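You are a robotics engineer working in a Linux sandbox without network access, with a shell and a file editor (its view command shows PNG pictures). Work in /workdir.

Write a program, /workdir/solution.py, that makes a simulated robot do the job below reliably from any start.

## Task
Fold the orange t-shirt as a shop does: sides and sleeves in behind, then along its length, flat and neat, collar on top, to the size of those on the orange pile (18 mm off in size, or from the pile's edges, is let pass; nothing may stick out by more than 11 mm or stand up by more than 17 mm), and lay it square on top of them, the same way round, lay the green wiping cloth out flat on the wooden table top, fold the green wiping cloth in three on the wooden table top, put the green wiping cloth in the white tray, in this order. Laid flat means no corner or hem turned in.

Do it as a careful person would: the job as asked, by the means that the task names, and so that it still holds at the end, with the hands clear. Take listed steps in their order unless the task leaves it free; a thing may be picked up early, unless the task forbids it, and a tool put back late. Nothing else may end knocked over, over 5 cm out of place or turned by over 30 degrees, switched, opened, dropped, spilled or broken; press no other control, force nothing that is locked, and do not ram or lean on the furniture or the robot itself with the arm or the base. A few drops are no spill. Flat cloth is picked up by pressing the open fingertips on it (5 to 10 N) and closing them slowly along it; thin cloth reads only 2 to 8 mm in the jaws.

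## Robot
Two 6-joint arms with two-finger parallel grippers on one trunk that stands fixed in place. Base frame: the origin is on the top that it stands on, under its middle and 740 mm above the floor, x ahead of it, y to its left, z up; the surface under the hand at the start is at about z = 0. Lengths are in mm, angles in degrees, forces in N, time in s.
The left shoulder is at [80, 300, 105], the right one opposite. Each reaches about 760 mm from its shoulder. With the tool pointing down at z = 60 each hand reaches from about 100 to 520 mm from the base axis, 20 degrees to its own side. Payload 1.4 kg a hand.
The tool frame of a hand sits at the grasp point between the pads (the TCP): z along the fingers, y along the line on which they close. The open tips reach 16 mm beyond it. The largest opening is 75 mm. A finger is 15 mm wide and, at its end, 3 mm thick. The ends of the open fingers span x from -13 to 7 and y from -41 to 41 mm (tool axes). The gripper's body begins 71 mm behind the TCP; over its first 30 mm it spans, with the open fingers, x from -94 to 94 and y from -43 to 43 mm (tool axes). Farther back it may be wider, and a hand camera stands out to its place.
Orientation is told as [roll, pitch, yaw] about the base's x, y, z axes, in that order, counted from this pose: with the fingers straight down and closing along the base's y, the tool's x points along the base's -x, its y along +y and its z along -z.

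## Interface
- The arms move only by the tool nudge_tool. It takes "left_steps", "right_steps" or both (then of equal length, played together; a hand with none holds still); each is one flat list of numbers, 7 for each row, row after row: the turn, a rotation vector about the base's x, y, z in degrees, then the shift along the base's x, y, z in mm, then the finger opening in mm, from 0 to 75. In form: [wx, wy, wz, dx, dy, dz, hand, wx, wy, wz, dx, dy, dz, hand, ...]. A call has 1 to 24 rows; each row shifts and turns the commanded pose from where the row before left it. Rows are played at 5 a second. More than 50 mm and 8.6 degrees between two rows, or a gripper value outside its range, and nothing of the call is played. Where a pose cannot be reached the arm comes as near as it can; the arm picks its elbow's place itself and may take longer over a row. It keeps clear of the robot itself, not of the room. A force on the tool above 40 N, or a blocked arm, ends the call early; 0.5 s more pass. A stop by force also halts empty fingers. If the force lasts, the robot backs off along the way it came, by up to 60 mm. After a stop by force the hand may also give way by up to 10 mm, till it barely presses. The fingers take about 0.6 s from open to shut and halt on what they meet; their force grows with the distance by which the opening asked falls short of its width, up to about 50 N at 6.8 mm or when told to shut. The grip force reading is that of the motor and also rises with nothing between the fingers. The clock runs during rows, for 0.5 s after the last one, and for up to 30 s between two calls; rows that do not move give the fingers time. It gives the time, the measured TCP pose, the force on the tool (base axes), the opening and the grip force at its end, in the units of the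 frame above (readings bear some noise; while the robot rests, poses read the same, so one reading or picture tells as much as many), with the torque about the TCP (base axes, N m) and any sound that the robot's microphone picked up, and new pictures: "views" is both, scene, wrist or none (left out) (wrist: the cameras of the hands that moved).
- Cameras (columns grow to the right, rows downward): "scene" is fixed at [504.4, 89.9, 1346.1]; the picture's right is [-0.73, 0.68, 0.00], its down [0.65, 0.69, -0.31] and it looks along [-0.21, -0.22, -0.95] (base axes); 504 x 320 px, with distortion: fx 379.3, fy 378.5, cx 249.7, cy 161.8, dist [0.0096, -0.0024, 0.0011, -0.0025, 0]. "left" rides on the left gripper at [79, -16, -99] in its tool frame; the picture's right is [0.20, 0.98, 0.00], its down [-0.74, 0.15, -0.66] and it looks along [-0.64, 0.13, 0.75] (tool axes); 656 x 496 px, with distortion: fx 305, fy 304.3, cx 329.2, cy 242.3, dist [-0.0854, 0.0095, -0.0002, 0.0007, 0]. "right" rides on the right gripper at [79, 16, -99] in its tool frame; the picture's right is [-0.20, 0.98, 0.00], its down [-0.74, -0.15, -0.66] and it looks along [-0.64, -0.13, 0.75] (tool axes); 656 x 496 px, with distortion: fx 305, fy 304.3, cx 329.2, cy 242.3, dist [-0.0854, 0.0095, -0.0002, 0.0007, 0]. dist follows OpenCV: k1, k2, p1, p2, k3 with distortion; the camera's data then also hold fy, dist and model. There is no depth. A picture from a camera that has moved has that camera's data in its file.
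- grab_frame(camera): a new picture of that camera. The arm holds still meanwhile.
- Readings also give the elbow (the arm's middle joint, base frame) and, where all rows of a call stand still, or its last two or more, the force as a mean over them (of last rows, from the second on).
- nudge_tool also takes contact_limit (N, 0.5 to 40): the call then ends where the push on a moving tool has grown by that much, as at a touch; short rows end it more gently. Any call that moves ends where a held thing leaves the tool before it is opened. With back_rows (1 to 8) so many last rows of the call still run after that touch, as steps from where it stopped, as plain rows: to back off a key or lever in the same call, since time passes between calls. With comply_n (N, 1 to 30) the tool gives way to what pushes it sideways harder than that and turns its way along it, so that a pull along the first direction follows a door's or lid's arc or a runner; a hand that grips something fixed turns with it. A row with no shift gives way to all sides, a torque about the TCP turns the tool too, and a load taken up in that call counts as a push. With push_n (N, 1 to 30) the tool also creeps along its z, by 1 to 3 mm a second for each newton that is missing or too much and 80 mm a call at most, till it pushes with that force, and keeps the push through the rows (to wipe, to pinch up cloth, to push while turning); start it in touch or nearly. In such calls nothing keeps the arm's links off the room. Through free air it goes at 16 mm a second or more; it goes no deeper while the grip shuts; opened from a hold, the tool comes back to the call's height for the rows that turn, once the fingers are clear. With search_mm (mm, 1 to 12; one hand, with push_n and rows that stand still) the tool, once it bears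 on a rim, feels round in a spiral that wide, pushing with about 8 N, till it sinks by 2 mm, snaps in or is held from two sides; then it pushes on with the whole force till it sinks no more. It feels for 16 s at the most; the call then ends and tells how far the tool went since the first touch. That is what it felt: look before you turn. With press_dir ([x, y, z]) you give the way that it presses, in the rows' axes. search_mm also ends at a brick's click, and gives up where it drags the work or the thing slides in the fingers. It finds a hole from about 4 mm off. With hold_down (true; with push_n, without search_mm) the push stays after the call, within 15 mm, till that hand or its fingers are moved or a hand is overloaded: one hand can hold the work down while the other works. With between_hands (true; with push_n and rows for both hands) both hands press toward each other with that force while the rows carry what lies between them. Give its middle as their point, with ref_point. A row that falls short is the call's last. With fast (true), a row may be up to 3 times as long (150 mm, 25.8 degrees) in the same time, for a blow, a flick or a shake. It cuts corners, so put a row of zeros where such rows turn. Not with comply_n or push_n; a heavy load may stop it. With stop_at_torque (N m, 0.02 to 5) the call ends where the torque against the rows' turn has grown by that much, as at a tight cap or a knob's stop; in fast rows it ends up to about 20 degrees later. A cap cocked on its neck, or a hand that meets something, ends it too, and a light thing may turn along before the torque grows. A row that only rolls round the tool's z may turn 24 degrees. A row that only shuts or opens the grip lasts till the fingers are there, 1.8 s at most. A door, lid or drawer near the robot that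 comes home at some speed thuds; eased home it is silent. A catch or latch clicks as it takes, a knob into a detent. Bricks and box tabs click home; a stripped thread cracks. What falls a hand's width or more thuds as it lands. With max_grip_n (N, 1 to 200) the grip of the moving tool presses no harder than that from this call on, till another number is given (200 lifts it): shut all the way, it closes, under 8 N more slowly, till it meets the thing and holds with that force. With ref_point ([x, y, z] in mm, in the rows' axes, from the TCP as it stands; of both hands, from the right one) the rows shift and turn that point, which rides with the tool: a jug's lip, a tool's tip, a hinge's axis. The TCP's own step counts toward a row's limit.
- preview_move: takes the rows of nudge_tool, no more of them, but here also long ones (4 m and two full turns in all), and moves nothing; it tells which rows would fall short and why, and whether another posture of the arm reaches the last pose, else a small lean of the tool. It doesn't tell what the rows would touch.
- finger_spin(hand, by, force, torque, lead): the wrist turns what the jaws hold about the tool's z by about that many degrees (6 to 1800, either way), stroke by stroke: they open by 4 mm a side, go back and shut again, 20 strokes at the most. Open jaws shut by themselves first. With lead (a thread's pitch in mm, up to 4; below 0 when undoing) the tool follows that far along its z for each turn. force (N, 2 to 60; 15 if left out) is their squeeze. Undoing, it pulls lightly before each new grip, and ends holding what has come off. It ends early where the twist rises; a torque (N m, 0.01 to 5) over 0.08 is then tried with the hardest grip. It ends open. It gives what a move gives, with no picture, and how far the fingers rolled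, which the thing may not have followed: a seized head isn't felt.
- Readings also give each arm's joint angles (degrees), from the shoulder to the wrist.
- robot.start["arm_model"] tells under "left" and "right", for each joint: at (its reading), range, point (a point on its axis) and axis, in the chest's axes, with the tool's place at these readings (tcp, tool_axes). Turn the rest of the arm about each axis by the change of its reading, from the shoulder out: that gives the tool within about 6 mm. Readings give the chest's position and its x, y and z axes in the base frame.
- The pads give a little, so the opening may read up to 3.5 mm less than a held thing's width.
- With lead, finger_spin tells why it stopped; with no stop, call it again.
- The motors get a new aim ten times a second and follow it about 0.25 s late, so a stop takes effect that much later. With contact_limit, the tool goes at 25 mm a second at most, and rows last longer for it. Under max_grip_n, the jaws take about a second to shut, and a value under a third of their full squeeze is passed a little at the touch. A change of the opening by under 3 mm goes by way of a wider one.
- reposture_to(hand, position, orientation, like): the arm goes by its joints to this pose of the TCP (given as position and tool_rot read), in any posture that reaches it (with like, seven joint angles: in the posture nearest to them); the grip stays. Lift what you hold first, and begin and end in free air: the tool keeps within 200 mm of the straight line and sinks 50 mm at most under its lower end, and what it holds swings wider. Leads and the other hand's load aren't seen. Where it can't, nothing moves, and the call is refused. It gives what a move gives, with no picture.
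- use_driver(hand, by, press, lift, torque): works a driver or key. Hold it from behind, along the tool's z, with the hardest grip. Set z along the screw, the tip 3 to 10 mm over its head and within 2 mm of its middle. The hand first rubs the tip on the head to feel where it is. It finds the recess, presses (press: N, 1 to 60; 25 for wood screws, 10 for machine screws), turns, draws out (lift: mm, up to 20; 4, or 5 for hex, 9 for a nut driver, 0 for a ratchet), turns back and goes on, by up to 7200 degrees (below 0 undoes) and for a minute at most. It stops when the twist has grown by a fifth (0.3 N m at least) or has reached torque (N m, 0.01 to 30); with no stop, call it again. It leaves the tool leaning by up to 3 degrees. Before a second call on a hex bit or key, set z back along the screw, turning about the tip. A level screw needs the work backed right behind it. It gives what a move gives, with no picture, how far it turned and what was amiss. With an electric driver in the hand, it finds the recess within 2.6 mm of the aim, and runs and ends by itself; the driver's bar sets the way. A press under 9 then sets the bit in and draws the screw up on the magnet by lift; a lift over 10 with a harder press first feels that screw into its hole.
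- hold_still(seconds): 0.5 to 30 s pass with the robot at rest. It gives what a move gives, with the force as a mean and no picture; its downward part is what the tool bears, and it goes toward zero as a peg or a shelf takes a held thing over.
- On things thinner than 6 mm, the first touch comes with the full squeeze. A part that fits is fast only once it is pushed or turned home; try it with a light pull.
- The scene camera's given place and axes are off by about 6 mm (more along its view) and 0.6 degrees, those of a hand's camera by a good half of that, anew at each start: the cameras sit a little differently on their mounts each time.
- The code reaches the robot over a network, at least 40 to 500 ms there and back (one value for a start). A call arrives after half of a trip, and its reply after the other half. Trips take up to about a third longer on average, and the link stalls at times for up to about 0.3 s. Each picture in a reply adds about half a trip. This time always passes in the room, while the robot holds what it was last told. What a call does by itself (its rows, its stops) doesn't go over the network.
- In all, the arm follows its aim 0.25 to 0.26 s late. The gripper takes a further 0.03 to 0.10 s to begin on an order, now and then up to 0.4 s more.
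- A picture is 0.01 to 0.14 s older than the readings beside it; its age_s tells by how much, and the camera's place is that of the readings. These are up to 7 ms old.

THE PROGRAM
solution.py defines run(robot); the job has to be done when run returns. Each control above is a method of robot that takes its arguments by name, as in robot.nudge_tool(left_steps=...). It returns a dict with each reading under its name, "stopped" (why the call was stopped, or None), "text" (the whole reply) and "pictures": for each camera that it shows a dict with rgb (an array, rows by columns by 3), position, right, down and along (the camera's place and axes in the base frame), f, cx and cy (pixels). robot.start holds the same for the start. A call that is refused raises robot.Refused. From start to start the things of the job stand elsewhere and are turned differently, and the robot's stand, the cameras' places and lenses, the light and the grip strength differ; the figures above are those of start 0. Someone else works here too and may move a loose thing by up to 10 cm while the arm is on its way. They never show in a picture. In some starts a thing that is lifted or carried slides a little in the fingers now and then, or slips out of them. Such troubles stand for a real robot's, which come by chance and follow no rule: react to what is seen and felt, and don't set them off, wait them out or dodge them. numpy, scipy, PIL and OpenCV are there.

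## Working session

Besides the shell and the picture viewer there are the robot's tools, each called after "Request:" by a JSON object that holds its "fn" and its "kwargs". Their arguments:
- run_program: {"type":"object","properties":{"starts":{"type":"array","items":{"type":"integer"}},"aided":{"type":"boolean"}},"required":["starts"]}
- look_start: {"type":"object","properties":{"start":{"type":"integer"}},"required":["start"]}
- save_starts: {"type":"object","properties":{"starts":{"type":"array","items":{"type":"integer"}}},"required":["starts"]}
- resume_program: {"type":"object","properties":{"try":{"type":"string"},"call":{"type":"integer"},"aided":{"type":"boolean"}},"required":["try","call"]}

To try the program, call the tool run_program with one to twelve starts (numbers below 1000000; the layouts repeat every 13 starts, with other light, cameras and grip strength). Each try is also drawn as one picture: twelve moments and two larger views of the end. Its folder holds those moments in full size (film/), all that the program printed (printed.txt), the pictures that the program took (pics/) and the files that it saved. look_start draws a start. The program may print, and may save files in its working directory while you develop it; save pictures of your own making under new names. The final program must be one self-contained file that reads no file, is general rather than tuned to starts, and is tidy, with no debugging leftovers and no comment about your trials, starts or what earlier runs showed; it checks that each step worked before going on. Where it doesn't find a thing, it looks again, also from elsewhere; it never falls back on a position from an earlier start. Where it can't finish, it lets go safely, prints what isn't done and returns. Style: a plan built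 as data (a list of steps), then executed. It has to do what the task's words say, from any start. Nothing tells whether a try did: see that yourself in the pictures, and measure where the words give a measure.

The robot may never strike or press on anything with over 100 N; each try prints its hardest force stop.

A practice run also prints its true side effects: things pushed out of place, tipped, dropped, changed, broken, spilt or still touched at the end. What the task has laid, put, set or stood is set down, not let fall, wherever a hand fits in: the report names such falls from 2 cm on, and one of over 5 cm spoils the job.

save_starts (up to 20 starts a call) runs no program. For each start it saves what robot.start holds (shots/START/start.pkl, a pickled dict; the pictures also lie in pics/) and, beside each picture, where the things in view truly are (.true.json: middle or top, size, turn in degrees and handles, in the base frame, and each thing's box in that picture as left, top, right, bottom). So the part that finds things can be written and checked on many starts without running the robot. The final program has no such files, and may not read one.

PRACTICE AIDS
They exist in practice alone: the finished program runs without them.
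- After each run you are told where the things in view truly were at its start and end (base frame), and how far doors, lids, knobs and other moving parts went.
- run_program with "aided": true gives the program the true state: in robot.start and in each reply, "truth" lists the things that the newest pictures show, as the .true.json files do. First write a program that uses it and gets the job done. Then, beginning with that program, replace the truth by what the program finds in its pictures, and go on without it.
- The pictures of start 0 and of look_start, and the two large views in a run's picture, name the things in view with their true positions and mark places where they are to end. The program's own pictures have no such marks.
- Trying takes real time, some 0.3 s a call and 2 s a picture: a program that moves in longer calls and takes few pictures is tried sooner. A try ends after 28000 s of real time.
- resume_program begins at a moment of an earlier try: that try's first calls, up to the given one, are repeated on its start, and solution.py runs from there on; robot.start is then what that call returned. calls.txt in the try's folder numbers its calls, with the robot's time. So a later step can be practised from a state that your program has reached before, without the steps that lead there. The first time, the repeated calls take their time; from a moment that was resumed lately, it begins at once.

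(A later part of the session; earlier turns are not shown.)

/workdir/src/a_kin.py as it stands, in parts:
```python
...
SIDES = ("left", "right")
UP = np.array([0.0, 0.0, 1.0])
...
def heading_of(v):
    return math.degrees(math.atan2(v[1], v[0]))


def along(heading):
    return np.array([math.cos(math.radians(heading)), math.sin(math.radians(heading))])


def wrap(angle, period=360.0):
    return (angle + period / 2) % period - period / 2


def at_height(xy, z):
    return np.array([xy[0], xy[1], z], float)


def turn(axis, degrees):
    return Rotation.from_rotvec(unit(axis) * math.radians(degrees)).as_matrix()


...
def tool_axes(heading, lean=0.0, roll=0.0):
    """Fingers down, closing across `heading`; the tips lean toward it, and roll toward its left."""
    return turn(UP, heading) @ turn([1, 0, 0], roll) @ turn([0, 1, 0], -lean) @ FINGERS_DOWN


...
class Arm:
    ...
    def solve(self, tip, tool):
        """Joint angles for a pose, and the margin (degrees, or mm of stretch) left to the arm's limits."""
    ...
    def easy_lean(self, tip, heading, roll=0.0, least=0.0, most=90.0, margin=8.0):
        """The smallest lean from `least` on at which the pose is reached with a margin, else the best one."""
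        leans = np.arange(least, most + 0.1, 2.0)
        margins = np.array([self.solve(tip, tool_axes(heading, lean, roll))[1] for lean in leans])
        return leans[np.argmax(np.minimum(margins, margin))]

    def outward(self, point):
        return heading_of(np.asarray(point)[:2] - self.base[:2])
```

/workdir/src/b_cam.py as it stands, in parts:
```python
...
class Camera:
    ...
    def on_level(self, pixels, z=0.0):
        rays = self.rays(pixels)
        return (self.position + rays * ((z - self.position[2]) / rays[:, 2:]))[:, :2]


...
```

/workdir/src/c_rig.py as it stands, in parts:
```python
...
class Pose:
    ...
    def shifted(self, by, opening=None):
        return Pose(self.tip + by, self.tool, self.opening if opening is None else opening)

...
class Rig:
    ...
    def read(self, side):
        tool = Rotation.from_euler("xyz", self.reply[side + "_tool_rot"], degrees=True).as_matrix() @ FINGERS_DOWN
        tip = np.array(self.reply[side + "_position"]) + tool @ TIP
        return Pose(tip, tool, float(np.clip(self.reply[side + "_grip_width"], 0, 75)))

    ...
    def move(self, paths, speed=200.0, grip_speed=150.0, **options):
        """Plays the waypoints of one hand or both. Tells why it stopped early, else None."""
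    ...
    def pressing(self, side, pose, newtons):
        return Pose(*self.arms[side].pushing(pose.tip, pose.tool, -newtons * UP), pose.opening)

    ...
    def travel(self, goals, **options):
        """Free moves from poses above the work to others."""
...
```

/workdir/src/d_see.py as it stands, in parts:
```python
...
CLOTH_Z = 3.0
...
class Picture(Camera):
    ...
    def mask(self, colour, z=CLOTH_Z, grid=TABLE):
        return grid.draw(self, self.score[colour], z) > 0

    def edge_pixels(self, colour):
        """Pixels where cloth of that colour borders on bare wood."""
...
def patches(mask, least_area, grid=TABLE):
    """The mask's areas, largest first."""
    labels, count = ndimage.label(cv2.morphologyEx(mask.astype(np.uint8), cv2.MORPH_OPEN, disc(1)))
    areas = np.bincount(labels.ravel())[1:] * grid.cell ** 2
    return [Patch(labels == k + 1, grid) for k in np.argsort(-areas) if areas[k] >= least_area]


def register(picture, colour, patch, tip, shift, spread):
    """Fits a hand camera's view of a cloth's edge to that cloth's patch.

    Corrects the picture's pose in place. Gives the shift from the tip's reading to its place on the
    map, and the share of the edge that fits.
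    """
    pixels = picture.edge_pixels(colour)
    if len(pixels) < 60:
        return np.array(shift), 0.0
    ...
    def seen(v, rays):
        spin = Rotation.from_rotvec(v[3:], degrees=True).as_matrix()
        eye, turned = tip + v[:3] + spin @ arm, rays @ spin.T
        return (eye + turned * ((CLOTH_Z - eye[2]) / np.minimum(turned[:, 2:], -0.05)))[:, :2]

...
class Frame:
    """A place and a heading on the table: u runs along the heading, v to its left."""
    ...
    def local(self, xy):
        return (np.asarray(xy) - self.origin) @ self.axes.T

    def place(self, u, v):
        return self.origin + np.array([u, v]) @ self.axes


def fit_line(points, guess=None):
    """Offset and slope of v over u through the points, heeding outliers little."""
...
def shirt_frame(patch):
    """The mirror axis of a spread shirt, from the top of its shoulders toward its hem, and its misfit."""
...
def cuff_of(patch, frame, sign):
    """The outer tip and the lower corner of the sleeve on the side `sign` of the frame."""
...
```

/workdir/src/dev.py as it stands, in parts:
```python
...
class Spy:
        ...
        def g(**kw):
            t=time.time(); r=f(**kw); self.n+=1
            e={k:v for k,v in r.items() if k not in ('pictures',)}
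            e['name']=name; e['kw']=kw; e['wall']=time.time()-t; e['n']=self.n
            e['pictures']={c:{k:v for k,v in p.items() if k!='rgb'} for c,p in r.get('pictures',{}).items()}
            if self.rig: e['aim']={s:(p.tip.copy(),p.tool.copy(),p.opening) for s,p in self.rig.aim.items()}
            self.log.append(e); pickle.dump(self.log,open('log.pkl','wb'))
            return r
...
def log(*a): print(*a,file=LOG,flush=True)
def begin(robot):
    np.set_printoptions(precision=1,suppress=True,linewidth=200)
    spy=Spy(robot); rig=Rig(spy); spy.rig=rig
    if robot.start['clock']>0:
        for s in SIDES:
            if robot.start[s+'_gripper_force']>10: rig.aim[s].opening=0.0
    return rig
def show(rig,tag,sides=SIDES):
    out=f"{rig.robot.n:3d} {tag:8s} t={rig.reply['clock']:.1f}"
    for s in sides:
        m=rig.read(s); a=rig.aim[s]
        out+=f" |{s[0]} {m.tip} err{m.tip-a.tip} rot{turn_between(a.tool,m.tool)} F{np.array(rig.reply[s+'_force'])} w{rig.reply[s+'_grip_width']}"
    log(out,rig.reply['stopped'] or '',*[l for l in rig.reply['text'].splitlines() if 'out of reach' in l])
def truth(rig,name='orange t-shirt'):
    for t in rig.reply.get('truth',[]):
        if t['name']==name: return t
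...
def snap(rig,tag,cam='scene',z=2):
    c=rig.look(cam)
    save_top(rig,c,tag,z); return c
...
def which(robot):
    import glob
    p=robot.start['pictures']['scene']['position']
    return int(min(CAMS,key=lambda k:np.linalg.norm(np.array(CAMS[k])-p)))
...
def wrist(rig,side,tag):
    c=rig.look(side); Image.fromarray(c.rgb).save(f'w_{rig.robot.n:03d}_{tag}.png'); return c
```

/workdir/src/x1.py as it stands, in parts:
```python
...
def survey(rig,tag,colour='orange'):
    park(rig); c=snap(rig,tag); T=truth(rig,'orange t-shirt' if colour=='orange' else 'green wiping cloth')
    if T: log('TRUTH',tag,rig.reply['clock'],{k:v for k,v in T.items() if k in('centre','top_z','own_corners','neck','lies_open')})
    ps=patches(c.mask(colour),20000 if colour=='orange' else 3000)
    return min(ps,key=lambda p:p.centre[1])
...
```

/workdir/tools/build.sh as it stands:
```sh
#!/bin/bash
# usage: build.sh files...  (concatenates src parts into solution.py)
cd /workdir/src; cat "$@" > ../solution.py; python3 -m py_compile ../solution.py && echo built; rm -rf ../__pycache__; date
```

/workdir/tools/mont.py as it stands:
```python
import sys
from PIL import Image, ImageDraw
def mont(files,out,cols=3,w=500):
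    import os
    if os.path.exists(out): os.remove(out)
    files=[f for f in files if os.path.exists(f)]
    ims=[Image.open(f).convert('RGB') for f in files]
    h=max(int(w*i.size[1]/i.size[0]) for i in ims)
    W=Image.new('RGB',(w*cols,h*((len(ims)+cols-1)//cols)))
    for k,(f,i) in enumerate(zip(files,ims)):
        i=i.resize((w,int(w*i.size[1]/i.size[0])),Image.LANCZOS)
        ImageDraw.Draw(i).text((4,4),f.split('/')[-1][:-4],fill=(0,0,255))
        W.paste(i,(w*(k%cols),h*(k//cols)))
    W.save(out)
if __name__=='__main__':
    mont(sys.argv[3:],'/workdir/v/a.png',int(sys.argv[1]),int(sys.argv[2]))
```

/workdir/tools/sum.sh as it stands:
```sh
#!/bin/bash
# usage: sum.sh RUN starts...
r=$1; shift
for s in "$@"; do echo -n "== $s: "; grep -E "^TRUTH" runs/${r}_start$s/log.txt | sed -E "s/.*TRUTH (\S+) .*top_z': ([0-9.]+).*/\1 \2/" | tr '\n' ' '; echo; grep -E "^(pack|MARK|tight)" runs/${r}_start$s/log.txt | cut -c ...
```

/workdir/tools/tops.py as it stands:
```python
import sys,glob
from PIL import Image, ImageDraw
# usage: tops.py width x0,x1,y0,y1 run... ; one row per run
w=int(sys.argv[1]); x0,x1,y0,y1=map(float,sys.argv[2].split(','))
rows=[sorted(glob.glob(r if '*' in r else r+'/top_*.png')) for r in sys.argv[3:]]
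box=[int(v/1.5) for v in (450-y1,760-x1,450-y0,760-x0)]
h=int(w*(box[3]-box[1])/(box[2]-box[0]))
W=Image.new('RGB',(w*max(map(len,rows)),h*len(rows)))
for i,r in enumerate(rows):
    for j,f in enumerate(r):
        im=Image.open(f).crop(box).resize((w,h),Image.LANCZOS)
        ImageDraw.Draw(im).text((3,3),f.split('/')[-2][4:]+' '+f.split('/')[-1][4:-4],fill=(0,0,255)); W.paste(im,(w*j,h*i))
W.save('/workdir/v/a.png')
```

```bash
cd /workdir; tools/sum.sh 010 10; tools/sum.sh 011 5; grep " pat " runs/010_start10/log.txt | cut -c1-140; python3 tools/mont.py 4 400 runs/010_start10/w_*{before,after}.png runs/011_start5/w_*{before,after}.png; cp v/a.png v/b.png; python3 tools/tops.py 260 250,700,-420,30 runs/010_start10 runs/011_start5; python3 - <<'E'
from PIL import Image
a=Image.open('/workdir/v/a.png'); b=Image.open('/workdir/v/b.png')
W=Image.new('RGB',(1600,b.size[1]+260)); W.paste(b,(0,0)); W.paste(a.crop((0,0,780,260)),(0,b.size[1])); W.paste(a.crop((0,260,780,520)),(800,b.size[1])); W.save('/workdir/v/a.png')
E
```

```text
== 10: start 37.0 patted 35.0 slid 36.0 
== 5: start 45.0 patted 40.0 slid 35.0 
  6 pat      t=130.7 |r [ 412.5 -321.5    4.8] err[ 3.1  4.5 25.6] rot[-0.8 -1.7 -0.5] F[ 1.6  1.1 13.2] w30.1 
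  9 pat      t=134.8 |r [ 416.6 -268.3    2. ] err[ 7.2  4.7 22.8] rot[ 0.1 -1.7 -0.2] F[ 2.6 -0.2 14.1] w30.2 
 12 pat      t=138.8 |r [ 416.9 -208.8    2.3] err[ 7.6  6.3 24.2] rot[ 1.1 -1.9 -0.4] F[ 2.9 -0.4 13.6] w30.1 
 15 pat      t=142.8 |r [ 414.4 -150.9    5.2] err[ 5.  11.1 29.2] rot[ 1.8 -1.9 -0.4] F[ 1.3  1.2 13.8] w30.1 
```

View /workdir/v/a.png

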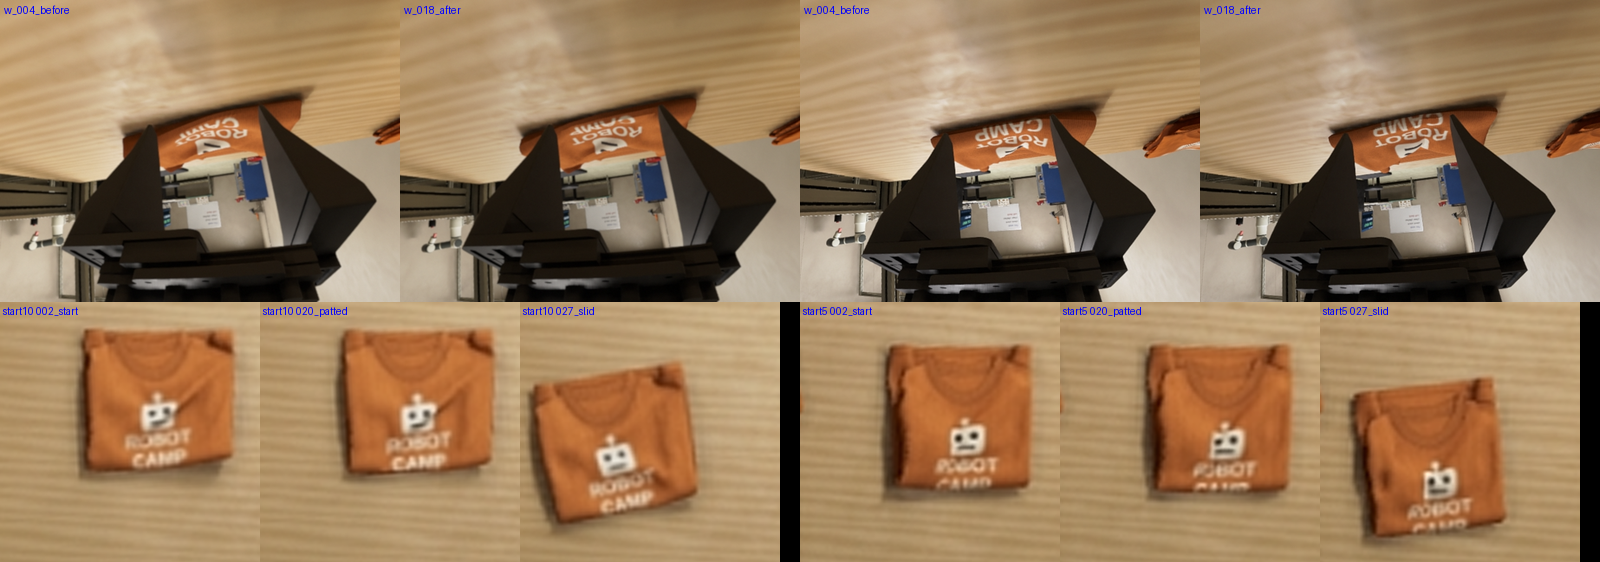

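```bash
cd /workdir && python3 - <<'E'
s=open('src/d_see.py').read()
s=s.replace("def register(picture, colour, patch, tip, shift, spread):","def register(picture, colour, patch, tip, shift, spread, level=CLOTH_Z):").replace("((CLOTH_Z - eye[2])","((level - eye[2])")
open('src/d_see.py','w').write(s)
E
cat > src/x2.py <<'E'

SEEN={s:[] for s in SIDES}
def shift_at(s,xy):
    """predicted map-minus-reading shift and its spread (Gaussian process over the registrations of both hands)"""
    data=[(t,p,d) for t in SIDES for p,d in SEEN[t]]
    def k(t,p,u,q):
        r2=np.sum((p-q)**2); c=np.array([400,-200.])
        return 12**2+0.018**2*((p-c)@(q-c))+(t==u)*(5**2+0.018**2*((p-c)@(q-c))+3**2*math.exp(-r2/2/150**2))
    xy=np.array(xy[:2],float)
    if not data: return np.zeros(2),18.
    K=np.array([[k(t,p,u,q) for u,q,_ in data] for t,p,_ in data])+9*np.eye(len(data)); b=np.array([k(s,xy,t,p) for t,p,_ in data]); w=np.linalg.solve(K,b)
    return w@np.array([d for *_,d in data]),math.sqrt(max(k(s,xy,s,xy)-w@b,0)+25)
def to_arm(s,xy): return np.array(xy)-shift_at(s,xy)[0]
def sight(rig,s,P,tag,colour='orange'):
    c=wrist(rig,s,tag); tip=rig.read(s).tip; d0,sp=shift_at(s,tip); d,q=register(c,colour,P,tip,d0,sp,P.level)
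    log('reg',s,tip[:2],'pred',d0,round(sp),getattr(c,'fit',None),round(q,2))
    if q>.6: SEEN[s].append((tip[:2]+d,d)); return d
    return d0
def zc(rig,s,xy): return 2+6*(np.linalg.norm(np.array(xy[:2])-rig.arms[s].base[:2])/600)**2
def park(rig):
    R=rig.arms['right'].base[:2]; L=rig.arms['left'].base[:2]
    rig.travel({'right':rig.pose('right',R+200*along(-85),200),'left':rig.pose('left',L+200*along(0),200)})
def survey(rig,tag,z=3,colour='orange'):
    park(rig); c=snap(rig,tag,z=z); T=truth(rig,'orange t-shirt' if colour=='orange' else 'green wiping cloth')
    if T: log('TRUTH',tag,rig.reply['clock'],{k:v for k,v in T.items() if k in('centre','top_z','own_corners','neck','lies_open')})
    ps=patches(c.mask(colour,z),20000 if colour=='orange' else 3000)
    P=min(ps,key=lambda p:p.centre[1]); P.level=z; return P
def profile(P,F,us=(40,100,170,250,330,410,465)):
    L=F.local(P.outline)
    return [[int(round((L[np.abs(L[:,0]-u)<6,1]*sg).max(initial=-99))) for u in us] for sg in (1,-1)]
def box_frame(P,heading):
    (c,r),(w,h),a=cv2.minAreaRect(P.outline.astype(np.float32))
    F=Frame((c,r),heading+wrap(a-heading,90)); L=F.local(P.outline)
    for _ in range(2):
        lo,hi=L[:,0].min(),L[:,0].max(); mid=(L[:,0]>lo+35)&(L[:,0]<hi-35)
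        a,b=fit_line(L[mid&(L[:,1]>0)]),fit_line(L[mid&(L[:,1]<0)])
        F=Frame(F.place((lo+hi)/2,(a[0]+b[0])/2),F.heading+math.degrees((a[1]+b[1])/2)); L=F.local(P.outline)
    return F,np.ptp(L[:,0]),a[0]-b[0]
HULL=np.array([(x,y,z) for x in (-42,16) for y in (-52,52) for z in (-71,-101)]+[(x,y,z) for x in (70,100) for y in (-36,36) for z in (-80,-120)],float)
def clearance(p): return (p.tcp+HULL@p.tool.T)[:,2].min()
def tilted(rig,s,xy,z,h,opening,inward=0,axis=0):
    arm=rig.arms[s]; tip=at_height(xy,z); sg=1 if s=='right' else -1
    base=turn([*along(axis),0],sg*inward)@tool_axes(h); best=None
    for tilt in np.arange(0,91,2.):
        tool=turn([*along(arm.outward(tip)+90),0],-tilt)@base; m=min(arm.solve(tip,tool)[1],6)
        if best is None or m>best[0]: best=(m,tool)
    p=Pose(tip,best[1],opening)
    if best[0]<1 or clearance(p)<5: log('tight',s,tip,round(h),round(best[0]),round(clearance(p)),arm.solve(tip,best[1])[0].round())
    return p
def clasp(rig,P,grips,tilt,opening,bite,F=5,gap=8,tag='',hover=42):
    """grips: side->(edge, outward normal heading, hand heading). The outer finger rides on the table from `gap` outside the edge to `bite` inside."""
    tools={}
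    def pose(s,inside,w,d,dz=0):
        e,n,h=grips[s]; xy=e-inside*along(n)-d; tool=tools[s]; y=tool[:,1]*np.sign(tool[:2,1]@along(n))
        return Pose(at_height(xy,zc(rig,s,xy)+dz)-y*w/2,tool,w)
    for s,(e,n,h) in grips.items():
        xy=to_arm(s,e); arm=rig.arms[s]; roll=-tilt*np.sign(along(h+90)@along(n))
        lean=max(arm.easy_lean(at_height(xy,z),h,roll,most=46) for z in (5,hover+15)); tools[s]=tool_axes(h,lean,roll)
    rig.travel({s:pose(s,-gap,opening,shift_at(s,g[0])[0],hover) for s,g in grips.items()}); show(rig,'above',grips)
    D={s:sight(rig,s,P,tag+'above') for s in grips}
    rig.move({s:[pose(s,-gap,opening,d,14),pose(s,-gap,opening,d),rig.pressing(s,pose(s,-gap,opening,d),F*.8)] for s,d in D.items()}); show(rig,'press',grips)
    for s in grips: wrist(rig,s,tag+'press')
    lead=[] if tilt<5 else [(min(bite,4),opening)]
    rig.move({s:[rig.pressing(s,pose(s,i,w,d),F) for i,w in lead+[(bite,0)]] for s,d in D.items()},grip_speed=35,speed=60); show(rig,'shut',grips)
    for s in grips: wrist(rig,s,tag+'shut')
    return {s:pose(s,bite,0,d) for s,d in D.items()},D
def fold_edge(rig,line,sg,tag):
    """offset and slope of the fold's edge from the scene camera, outward positive"""
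    c=snap(rig,tag,z=9); px=c.edge_pixels('orange'); L=line.local(c.on_level(px,9))*[1,sg]
    L=L[(L[:,0]>60)&(L[:,0]<470)&(np.abs(L[:,1]-8)<38)]
    if len(L)<25 or np.ptp(L[:,0])<200: log('few',len(L)); return None
    o,k=fit_line(L); return o+2,k
def side_fold(rig,P,F,sg,half=103,at=.5,bite=28,height=.38,roll=45,ropen=20,rz=14,short=18):
    s='right'; tag='LR'[sg<0]
    tip,low=cuff_of(P,F,sg); n0=heading_of(low-tip)+90*sg; edge=tip+(low-tip)*at
    line=Frame(F.place(0,sg*half),F.heading); h0=min((wrap(n0+90),wrap(n0-90)),key=abs); inner=edge-bite*along(n0)
    B,D=clasp(rig,P,{s:(edge,n0,h0)},0,bite+6,bite,6,6,tag); B=B[s]; z=B.tip[2]
    u,v=line.local(inner); end=to_arm(s,line.place(u,-v+sg*short)); a=B.tip[:2]
    h1=wrap(2*line.heading-h0); fwd=-sg*along(h1+90); inw=-sg*line.axes[1]
    path=[B.shifted(8*UP)]; n=10
    for k in range(1,n+1):
        t=k/n; e=(1-math.cos(math.pi*t))/2
        path.append(rig.pose(s,a+(end-a)*e,z+16*t+10*(1-t)+abs(v)*height*math.sin(math.pi*t),h0+wrap(h1-h0)*e,0,roll=sg*roll*min(1,1.5*e)))
    rig.move({s:path},speed=200); show(rig,'arc',[s])
    for it in range(2):
        m=fold_edge(rig,line,sg,tag+'look')
        if m is None: end=end+inw*short*(it==0); break
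        o,k=m; log('edge',tag,round(o+k*u,1),round(k*340,1))
        step=inw*max(2*(o+k*u)*(.8,1)[it],-4)-line.axes[0]*k*2*abs(v)*.8
        end=end+step
        if it==0: rig.move({s:[rig.pose(s,end,z+16,h1,0,roll=sg*roll)]},speed=80)
    p=lambda f,zz,o,r:rig.pose(s,end+fwd*f,zz,h1,o,roll=sg*r)
    zz=z+rz+ropen/2*math.sin(math.radians(roll))
    rig.move({s:[p(0,z+rz,0,roll),p(1,zz,ropen,roll)]},grip_speed=60,speed=80); wrist(rig,s,tag+'open')
    rig.move({s:[p(55,zz,ropen,roll),p(60,z+60,ropen,10)]},speed=120); show(rig,'free',[s])
    rig.move({s:[rig.pose(s,end+[-70,0],50,0,70)]},speed=300,grip_speed=400); wrist(rig,s,tag+'after')
def let_go(rig,sides,opening=25):
    def out(s):
        a=rig.aim[s]; return [a.shifted(4*UP,opening),a.shifted(6*UP-32*a.tool[:,2],opening),a.shifted(45*UP-34*a.tool[:,2],opening)]
    rig.move({s:out(s) for s in sides},grip_speed=60,speed=120); show(rig,'free',sides)
    if rig.reply['stopped']: rig.move({s:[rig.aim[s].shifted(45*UP,opening)] for s in sides})
E
cat > src/e8.py <<'E'
def shift_strip(rig,P,how):
    F,L,W=box_frame(P,0); by=np.array([205+L/2,-140])-F.origin; s='right'
    u=-12+(W/2)*by[0]/by[1]; e=F.place(u,W/2)
    if how=='press':
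        xy=to_arm(s,F.place(u,W/2-22)); n=5
        ps=[rig.pose(s,xy+by*k/n,zc(rig,s,xy)+2,None,0) for k in range(n+1)]
        rig.travel({s:ps[0].shifted(45*UP)}); rig.move({s:[ps[0]]+[rig.pressing(s,q,3.5) for q in ps]+[ps[-1].shifted(45*UP)]},speed=120)
    else:
        s='left' if how=='scoop' else s
        B,D=clasp(rig,P,{s:(e,F.heading+90,F.heading)},*((40,40,10) if how=='scoop' else (0,30,22)),tag='shift')
        b=B[s]; rig.move({s:[b.shifted(5*UP),tilted(rig,s,b.tip[:2]+by,b.tip[2]+6,F.heading,0,40*(how=='scoop'))]},speed=120); show(rig,'shifted',[s]); let_go(rig,[s])
def length_fold(rig,P,tilt,opening,bite,H,u0=34,spin=70,inward=35):
    F,L,W=box_frame(P,0); F=Frame(F.place(-L/2,0),F.heading); log('strip',F.origin,F.heading,L,W,profile(P,F))
    O=F.local(P.outline); SG={'left':1,'right':-1}; edge=lambda u,sg:(O[np.abs(O[:,0]-u)<8,1]*sg).max()
    hold=bite*.3 if tilt else bite*.5; end=L-4-u0
    land={s:F.place(end,sg*(edge(L-25,sg)-hold)) for s,sg in SG.items()}
    rig.travel({s:tilted(rig,s,to_arm(s,land[s]),50,F.heading+sg*spin,50,inward,F.heading) for s,sg in SG.items()}); show(rig,'preview')
    E={s:land[s]-sight(rig,s,P,'pre') for s in SG}
    B,D=clasp(rig,P,{s:(F.place(u0,sg*edge(u0+4,sg)),F.heading+90*sg,F.heading) for s,sg in SG.items()},tilt,opening,bite,tag='len')
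    A={s:F.place(u0,sg*(edge(u0+4,sg)-hold))-D[s] for s,sg in SG.items()}
    def at(s,t):
        e=(1-math.cos(math.pi*t))/2; z=B[s].tip[2]+10+18*t+(H-20)*math.sin(math.pi*t)**.7
        return tilted(rig,s,A[s]+(E[s]-A[s])*e,z,F.heading+SG[s]*spin*min(1,2*t),0,tilt+(inward-tilt)*min(1,4*t),F.heading)
    rig.move({s:[B[s].shifted(8*UP)]+[at(s,k/14) for k in range(1,9)] for s in SG},speed=200); show(rig,'mid'); snap(rig,'mid')
    for s in SG: wrist(rig,s,'mid')
    rig.move({s:[at(s,k/14) for k in range(9,14)]+[at(s,.9999)] for s in SG},speed=170); show(rig,'land')
    for s in SG: wrist(rig,s,'land')
    let_go(rig,SIDES)
def tow(rig,P,bite):
    F,L,W=box_frame(P,0); s='right'; O=F.local(P.outline); e=F.place(np.median(O[(np.abs(O[:,1])<40)&(O[:,0]<0),0]),0)
    B,D=clasp(rig,P,{s:(e,F.heading+180,F.heading-88)},0,bite+8,bite,tag='tow'); b=B[s]; R=185-bite/2
    nose=b.tip[:2]-bite/2*along(F.heading); pivot=nose+R*along(F.heading); goal=np.array([400,-250.]); a0=F.heading+180; a1=heading_of(goal-pivot)%360
    pts=[(pivot,a) for a in np.linspace(a0,a1,3)]+[(pivot+(goal-pivot)*t,a1) for t in np.linspace(0,1,6)[1:]]+[(goal,a) for a in np.linspace(a1,360,14)[1:]]
    rig.move({s:[tilted(rig,s,c+R*along(a),b.tip[2]+10,a-180-88,0) for c,a in pts]},speed=180); show(rig,'towed',[s]); wrist(rig,s,'towed')
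    let_go(rig,[s])
def transfer(rig,P,tilt,opening,bite,u0=38,inward=30):
    F,L,W=box_frame(P,0); F=Frame(F.place(-L/2,0),F.heading); O=F.local(P.outline); SG={'left':1,'right':-1}; edge=lambda u,sg:(O[np.abs(O[:,0]-u)<8,1]*sg).max()
    T=max((t for t in rig.reply['truth'] if t['name'].startswith('folded')),key=lambda t:t['centre'][2]); G=Frame(T['centre'][:2],T['yaw']-90); log('pile',T)
    hold=bite*.3 if tilt else bite*.5
    B,D=clasp(rig,P,{s:(F.place(u0,sg*edge(u0+4,sg)),F.heading+90*sg,F.heading) for s,sg in SG.items()},tilt,opening,bite,tag='lift')
    V={s:sg*(edge(u0+4,sg)-hold) for s,sg in SG.items()}; hang=L-u0
    def go(pts,**kw):
        rig.move({s:[tilted(rig,s,H.place(u,V[s])-(D[s] if H is F else 0),z,H.heading,0,w,H.heading) for H,u,z,w in pts] for s in SG},**kw); show(rig,'go')
    go([(F,u0,18,tilt),(F,u0+15,90,inward),(F,u0+70,170,inward),(F,u0+130,hang+15,inward),(F,u0+130,hang+85,inward)],speed=170); snap(rig,'hang')
    for s in SG: wrist(rig,s,'hang')
    top=41; far=L/2+5
    while rig.arms['right'].solve(*(lambda p:(p.tip,p.tool))(tilted(rig,'right',G.place(far,V['right']),top+hang+30,G.heading,0,inward,G.heading)))[1]<5: far-=10
    log('far',far); M=Frame((F.place(u0+130,0)+G.place(far-60,0))/2,(F.heading+G.heading)/2); near=-L/2+u0
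    go([(M,0,hang+85,inward),(G,far,top+hang+35,inward)],speed=220); snap(rig,'over')
    go([(G,far-8,top+hang-5,inward),(G,far-22,top+hang-35,inward)]+[(G,near+(far-22-near)*(1-t)**(1 if far>L/2-20 else .7),top+16+(hang-51)*(1-t)**1.6,inward) for t in (.2,.4,.6,.8,1)],speed=150)
    for s in SG: wrist(rig,s,'laid')
    let_go(rig,SIDES); rig.travel({s:rig.pose(s,G.place(-150,SG[s]*150),130,None,70) for s in SG})
    for s in SG: wrist(rig,s,'done')
def shirt(rig,side,how,lf,bite,tr):
    P=survey(rig,'start'); F,mis=shirt_frame(P)
    for sg in (1,-1):
        side_fold(rig,P,F,sg,**side); P=survey(rig,'fold',(3,9)[sg<0]); log(profile(P,F))
    shift_strip(rig,P,how); P=survey(rig,'slid',9); log('MARK',rig.robot.n)
    length_fold(rig,P,*lf); P=survey(rig,'half',13); F,L,W=box_frame(P,0); log('pack',F.origin,F.heading,L,W)
    tow(rig,P,bite); P=survey(rig,'towed',13); F,L,W=box_frame(P,0); log('pack',F.origin,F.heading,L,W)
    transfer(rig,P,*tr); survey(rig,'end',50)
def run(robot):
    rig=begin(robot); n=which(robot)
    V={1:(dict(),'press',(0,28,20,45),22,(25,50,14)),2:(dict(ropen=14),'pinch',(0,28,20,70),28,(0,38,30)),4:(dict(ropen=30),'scoop',(25,42,12,45),22,(40,55,12)),
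       5:(dict(roll=58),'press',(25,42,12,70),28,(25,50,20)),6:(dict(roll=30),'pinch',(35,42,10,110),22,(15,45,20)),9:(dict(bite=22),'scoop',(15,36,14,70),28,(25,50,14)),
       10:(dict(rz=9),'press',(25,42,16,110),16,(35,55,18)),11:(dict(rz=20,ropen=24),'pinch',(0,28,20,150),35,(0,45,37))}
    shirt(rig,*V[n])
E
tools/build.sh a_kin.py b_cam.py c_rig.py d_see.py dev.py x2.py e8.py
```

```text
built
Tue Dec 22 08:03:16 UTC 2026
```

```bash
cd /workdir; ls; ls src tools; ls runs | tail -20; wc -l src/*.py solution.py
```

```text
pics
runs
shots
solution.py
src
start0
tools
v
src:
a_kin.py
b_cam.py
c_rig.py
d_see.py
dev.py
e2.py
e3.py
e4.py
e5.py
e6.py
e7.py
e8.py
x1.py
x2.py

tools:
build.sh
col.py
lib.py
mont.py
reach.py
sum.sh
t1.py
t2.py
t3.py
t4.py
t5.py
tops.py
txt.py
008_start10
008_start11
008_start12
008_start2
008_start3
008_start4
008_start5
008_start6
008_start7
008_start8
009_start1
009_start10
009_start11
009_start2
009_start4
009_start5
009_start6
009_start7
010_start10
011_start5
   138 src/a_kin.py
    61 src/b_cam.py
   106 src/c_rig.py
   171 src/d_see.py
    52 src/dev.py
    56 src/e2.py
    40 src/e3.py
    40 src/e4.py
    69 src/e5.py
    47 src/e6.py
    12 src/e7.py
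    67 src/e8.py
    90 src/x1.py
   101 src/x2.py
   696 solution.py
  1746 total
```

```bash
cd /workdir; cat src/a_kin.py src/b_cam.py src/c_rig.py
```

```text
import math

import cv2
import numpy as np
from scipy import ndimage, optimize
from scipy.spatial.transform import Rotation

SIDES = ("left", "right")
UP = np.array([0.0, 0.0, 1.0])


# ---------------------------------------------------------------- geometry

def unit(v):
    v = np.asarray(v, float)
    return v / max(np.linalg.norm(v), 1e-9)


def heading_of(v):
    return math.degrees(math.atan2(v[1], v[0]))


def along(heading):
    return np.array([math.cos(math.radians(heading)), math.sin(math.radians(heading))])


def wrap(angle, period=360.0):
    return (angle + period / 2) % period - period / 2


def at_height(xy, z):
    return np.array([xy[0], xy[1], z], float)


def turn(axis, degrees):
    return Rotation.from_rotvec(unit(axis) * math.radians(degrees)).as_matrix()


def turn_between(a, b):
    """Rotation vector in degrees that takes the axes a to the axes b."""
    return Rotation.from_matrix(b @ a.T).as_rotvec(degrees=True)


FINGERS_DOWN = np.diag([-1.0, 1.0, -1.0])


def tool_axes(heading, lean=0.0, roll=0.0):
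    """Fingers down, closing across `heading`; the tips lean toward it, and roll toward its left."""
    return turn(UP, heading) @ turn([1, 0, 0], roll) @ turn([0, 1, 0], -lean) @ FINGERS_DOWN


# -------------------------------------------------------------- kinematics

TIP = np.array([-3.0, 0.0, 16.0])


class Arm:
    """Closed-form model of one arm. Poses are those of the point between the fingertips."""

    JOINTS = (0, 1, 3, 4, 5, 6)
    STIFFNESS = np.array([80.0, 80.0, 80.0, 10.0, 10.0, 10.0])

    def __init__(self, side, start):
        model = start["arm_model"][side]
        points = np.array(model["point"]) + np.array(start["chest position"])
        axes = np.array(model["tool_axes"]).T
        self.mirror = np.diag([1.0, -1.0 if side == "left" else 1.0, 1.0])
        self.base = np.array([points[0][0], points[0][1], points[1][2]])
        self.offset = np.linalg.norm(points[1][:2] - points[0][:2])
        self.upper = np.linalg.norm(points[3] - points[1])
        self.fore = np.linalg.norm(points[4] - points[3])
        fore = points[4] - points[3]
        self.crook = model["at"][1] + model["at"][3] - math.degrees(math.atan2(np.hypot(*fore[:2]), fore[2]))
        wrist = points[6] + axes[:, 2] * ((points[5] - points[6]) @ axes[:, 2])
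        self.link = np.linalg.norm(wrist - points[4])
        tcp = np.array(model["tcp"]) + np.array(start["chest position"])
        self.hand = axes.T @ (tcp - wrist) * [1, 0, 1] + TIP
        self.limits = np.array([model["range"][j] for j in self.JOINTS], float)

    def frames(self, q):
        """Points on the six joint axes, the axes, the tip and the tool's axes."""
        a1, a2, a3, a4, a5, a6 = np.radians(q)
        out = np.array([math.cos(a1), math.sin(a1), 0.0])
        across = np.array([-math.sin(a1), math.cos(a1), 0.0])
        ray = lambda angle: math.sin(angle) * out + math.cos(angle) * UP
        shoulder = self.offset * out
        elbow = shoulder + self.upper * ray(a2)
        knuckle = elbow + self.fore * ray(a2 + a3 - math.radians(self.crook))
        wrist = knuckle + self.link * ray(a2 + a3 + a4)
        z = math.sin(a5) * ray(a2 + a3 + a4) + math.cos(a5) * across
        hinge = ray(a2 + a3 + a4 + math.pi / 2)
        x = math.cos(a6) * hinge + math.sin(a6) * np.cross(z, hinge)
        m = self.mirror
        tool = np.column_stack([m @ x, np.cross(m @ z, m @ x), m @ z])
        points = np.array([0 * UP, shoulder, elbow, knuckle, wrist, wrist]) @ m + self.base
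        axes = np.array([UP, across, across, across, hinge, z]) @ m * m[1, 1]
        return points, axes, points[4] + tool @ self.hand, tool

    def solve(self, tip, tool):
        """Joint angles for a pose, and the margin (degrees, or mm of stretch) left to the arm's limits."""
        m = self.mirror
        wrist = m @ (tip - tool @ self.hand - self.base)
        x, z = m @ tool[:, 0], m @ tool[:, 2]
        a1 = math.atan2(wrist[1], wrist[0])
        out = np.array([math.cos(a1), math.sin(a1), 0.0])
        across = np.array([-math.sin(a1), math.cos(a1), 0.0])
        pitch = math.atan2(z @ out, z[2]) % (2 * math.pi)
        a5 = math.acos(np.clip(z @ across, -1, 1))
        hinge = math.cos(pitch) * out - math.sin(pitch) * UP
        a6 = math.atan2(x @ np.cross(z, hinge), x @ hinge)
        r = wrist @ out - self.link * math.sin(pitch) - self.offset
        h = wrist[2] - self.link * math.cos(pitch)
        span = math.hypot(r, h)
        bend = math.acos(np.clip((span ** 2 - self.upper ** 2 - self.fore ** 2) / (2 * self.upper * self.fore), -1, 1))
        a2 = math.atan2(r, h) - math.atan2(self.fore * math.sin(bend), self.upper + self.fore * math.cos(bend))
        a3 = bend + math.radians(self.crook)
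        q = np.degrees([a1, a2, a3, pitch - a2 - a3, a5, a6])
        margin = min((q - self.limits[:, 0]).min(), (self.limits[:, 1] - q).min(), self.upper + self.fore - span)
        return q, margin

    def jacobian(self, q):
        points, axes, tip, _ = self.frames(q)
        return np.vstack([np.cross(axes, tip - points).T / 1000, axes.T])

    def pushing(self, tip, tool, force):
        """The pose to command so that the soft joints, held at the given pose, push with `force`."""
        q, _ = self.solve(tip, tool)
        torque = self.jacobian(q)[:3].T @ force
        return self.frames(q + np.degrees(torque / self.STIFFNESS))[2:]

    def easy_lean(self, tip, heading, roll=0.0, least=0.0, most=90.0, margin=8.0):
        """The smallest lean from `least` on at which the pose is reached with a margin, else the best one."""
        leans = np.arange(least, most + 0.1, 2.0)
        margins = np.array([self.solve(tip, tool_axes(heading, lean, roll))[1] for lean in leans])
        return leans[np.argmax(np.minimum(margins, margin))]

    def outward(self, point):
        return heading_of(np.asarray(point)[:2] - self.base[:2])


# ----------------------------------------------------------------- cameras

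class Camera:
    """One picture with the place and lens of the camera that took it."""

    def __init__(self, picture):
        self.rgb = np.ascontiguousarray(np.asarray(picture["rgb"], np.uint8))
        self.position = np.array(picture["position"], float)
        axes = np.column_stack([picture["right"], picture["down"], picture["along"]])
        self.axes = Rotation.from_matrix(axes).as_matrix()
        self.focal = np.array([picture["f"], picture.get("fy", picture["f"])], float)
        self.centre = np.array([picture["cx"], picture["cy"]], float)
        self.dist = np.array(picture.get("dist", np.zeros(5)), float)

    def project(self, points):
        """Pixels of base-frame points; far outside the picture for points out of view."""
        local = (np.asarray(points, float) - self.position) @ self.axes
        depth = local[..., 2]
        x, y = (local[..., k] / np.maximum(depth, 1.0) for k in (0, 1))
        r2 = x * x + y * y
        k1, k2, p1, p2, k3 = self.dist
        gain = 1 + r2 * (k1 + r2 * (k2 + r2 * k3))
        bent = np.stack([x * gain + 2 * p1 * x * y + p2 * (r2 + 2 * x * x),
                         y * gain + p1 * (r2 + 2 * y * y) + 2 * p2 * x * y], -1)
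        return np.where(((depth > 1) & (r2 < 4))[..., None], bent * self.focal + self.centre, -1e4)

    def rays(self, pixels):
        lens = np.array([[self.focal[0], 0, self.centre[0]], [0, self.focal[1], self.centre[1]], [0, 0, 1]])
        flat = cv2.undistortPoints(np.asarray(pixels, float).reshape(-1, 1, 2), lens, self.dist).reshape(-1, 2)
        return np.column_stack([flat, np.ones(len(flat))]) @ self.axes.T

    def on_level(self, pixels, z=0.0):
        rays = self.rays(pixels)
        return (self.position + rays * ((z - self.position[2]) / rays[:, 2:]))[:, :2]


class Grid:
    """A map of a level: the picture's top is far from the robot, its left is the robot's left."""

    def __init__(self, x_range, y_range, cell):
        self.top, self.left, self.cell = x_range[1], y_range[1], cell
        self.shape = (int((x_range[1] - x_range[0]) / cell), int((y_range[1] - y_range[0]) / cell))

    def to_base(self, cols_rows):
        cols_rows = np.asarray(cols_rows, float)
        return np.stack([self.top - cols_rows[..., 1] * self.cell, self.left - cols_rows[..., 0] * self.cell], -1)

    def to_cells(self, xy):
        xy = np.asarray(xy, float)
        return np.stack([self.left - xy[..., 1], self.top - xy[..., 0]], -1) / self.cell

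    def points(self):
        return self.to_base(np.stack(np.meshgrid(np.arange(self.shape[1]), np.arange(self.shape[0])), -1))

    def draw(self, camera, image, z=0.0, interpolation=cv2.INTER_LINEAR):
        """What `image` (aligned with the camera's picture) shows on the level z."""
        xy = self.points()
        pixels = camera.project(np.dstack([xy, np.full(self.shape, float(z))])).astype(np.float32)
        return cv2.remap(image, pixels[..., 0], pixels[..., 1], interpolation)


# ------------------------------------------------------------------ motion

class Pose:
    def __init__(self, tip, tool, opening=None):
        self.tip, self.tool, self.opening = np.array(tip, float), np.array(tool, float), opening

    @property
    def tcp(self):
        return self.tip - self.tool @ TIP

    def shifted(self, by, opening=None):
        return Pose(self.tip + by, self.tool, self.opening if opening is None else opening)

    def toward(self, other, share):
        spin = Rotation.from_rotvec(turn_between(self.tool, other.tool) * share, degrees=True).as_matrix()
        return Pose(self.tip + (other.tip - self.tip) * share, spin @ self.tool,
                    self.opening + (other.opening - self.opening) * share)


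class Rig:
    """Both arms: keeps the commanded poses and turns paths into rows."""

    def __init__(self, robot):
        self.robot, self.reply = robot, dict(robot.start)
        self.arms = {side: Arm(side, robot.start) for side in SIDES}
        self.aim = {side: self.read(side) for side in SIDES}

    def read(self, side):
        tool = Rotation.from_euler("xyz", self.reply[side + "_tool_rot"], degrees=True).as_matrix() @ FINGERS_DOWN
        tip = np.array(self.reply[side + "_position"]) + tool @ TIP
        return Pose(tip, tool, float(np.clip(self.reply[side + "_grip_width"], 0, 75)))

    def rows_along(self, paths, speed, grip_speed):
        """One pose a row for each hand; the hands pass their waypoints together."""
        rows = {side: [] for side in paths}
        last = {side: self.aim[side] for side in paths}
        for k in range(max(map(len, paths.values()))):
            goals, count = {}, 1
            for side, path in paths.items():
                goal, old = path[min(k, len(path) - 1)], last[side]
                goal = goals[side] = Pose(goal.tip, goal.tool, old.opening if goal.opening is None else goal.opening)
                count = max(count, np.linalg.norm(goal.tcp - old.tcp) / min(speed / 5, 140),
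                            np.linalg.norm(turn_between(old.tool, goal.tool)) / np.clip(speed / 25, 8, 24),
                            abs(goal.opening - old.opening) / (grip_speed / 5))
            count = math.ceil(count - 1e-6)
            for side, goal in goals.items():
                rows[side] += [last[side].toward(goal, (n + 1) / count) for n in range(count)]
            last = goals
        return rows

    def move(self, paths, speed=200.0, grip_speed=150.0, **options):
        """Plays the waypoints of one hand or both. Tells why it stopped early, else None."""
        rows = self.rows_along(paths, speed, grip_speed)
        count = len(next(iter(rows.values())))
        for first in range(0, count, 24):
            steps = {}
            for side in rows:
                poses = [self.aim[side]] + rows[side][first:first + 24]
                steps[side + "_steps"] = [[*turn_between(a.tool, b.tool), *(b.tcp - a.tcp), min(max(b.opening, 0), 75)]
                                          for a, b in zip(poses, poses[1:])]
                self.aim[side] = poses[-1]
            table = np.vstack(list(steps.values()))
            extra = dict(options)
            if np.linalg.norm(table[:, :3], axis=1).max() > 8.5 or np.linalg.norm(table[:, 3:6], axis=1).max() > 49.5:
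                extra["fast"] = True
            self.reply = self.robot.nudge_tool(**{k: [float(v) for row in t for v in row] for k, t in steps.items()}, **extra)
            short = [line for line in self.reply["text"].splitlines() if "out of reach" in line]
            if self.reply["stopped"] or short:
                for side in rows:
                    here = self.read(side)
                    self.aim[side] = Pose(here.tip, here.tool, self.aim[side].opening)
                return self.reply["stopped"] or short[0]
        return None

    def pose(self, side, xy, z, heading=None, opening=None, lean=0.0, roll=0.0):
        """A pose with the fingers as steep as the arm allows, but leaning by at least `lean`."""
        arm, tip = self.arms[side], at_height(xy, z)
        heading = arm.outward(tip) if heading is None else heading
        return Pose(tip, tool_axes(heading, arm.easy_lean(tip, heading, roll, lean), roll), opening)

    def pressing(self, side, pose, newtons):
        return Pose(*self.arms[side].pushing(pose.tip, pose.tool, -newtons * UP), pose.opening)

    def by_joints(self, side, start, goal, count):
        """Waypoints from one pose to another, straight in the joints, which keeps them within reach."""
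        arm = self.arms[side]
        q0, q1 = arm.solve(start.tip, start.tool)[0], arm.solve(goal.tip, goal.tool)[0]
        return [Pose(*arm.frames(q0 + (q1 - q0) * (k + 1) / count)[2:], goal.opening) for k in range(count)]

    def travel(self, goals, **options):
        """Free moves from poses above the work to others."""
        count = 1
        for side, goal in goals.items():
            arm, start = self.arms[side], self.aim[side]
            swing = np.abs(arm.solve(goal.tip, goal.tool)[0] - arm.solve(start.tip, start.tool)[0]).max()
            count = max(count, math.ceil(np.linalg.norm(goal.tip - start.tip) / 80), math.ceil(swing / 16))
        paths = {side: self.by_joints(side, self.aim[side], goal, count) for side, goal in goals.items()}
        return self.move(paths, speed=600, grip_speed=400, **options)

    def look(self, name):
        picture = Picture(self.robot.grab_frame(camera=name)["pictures"][name])
        if name in SIDES:
            picture.hide_gripper(self.read(name))
        return picture
```

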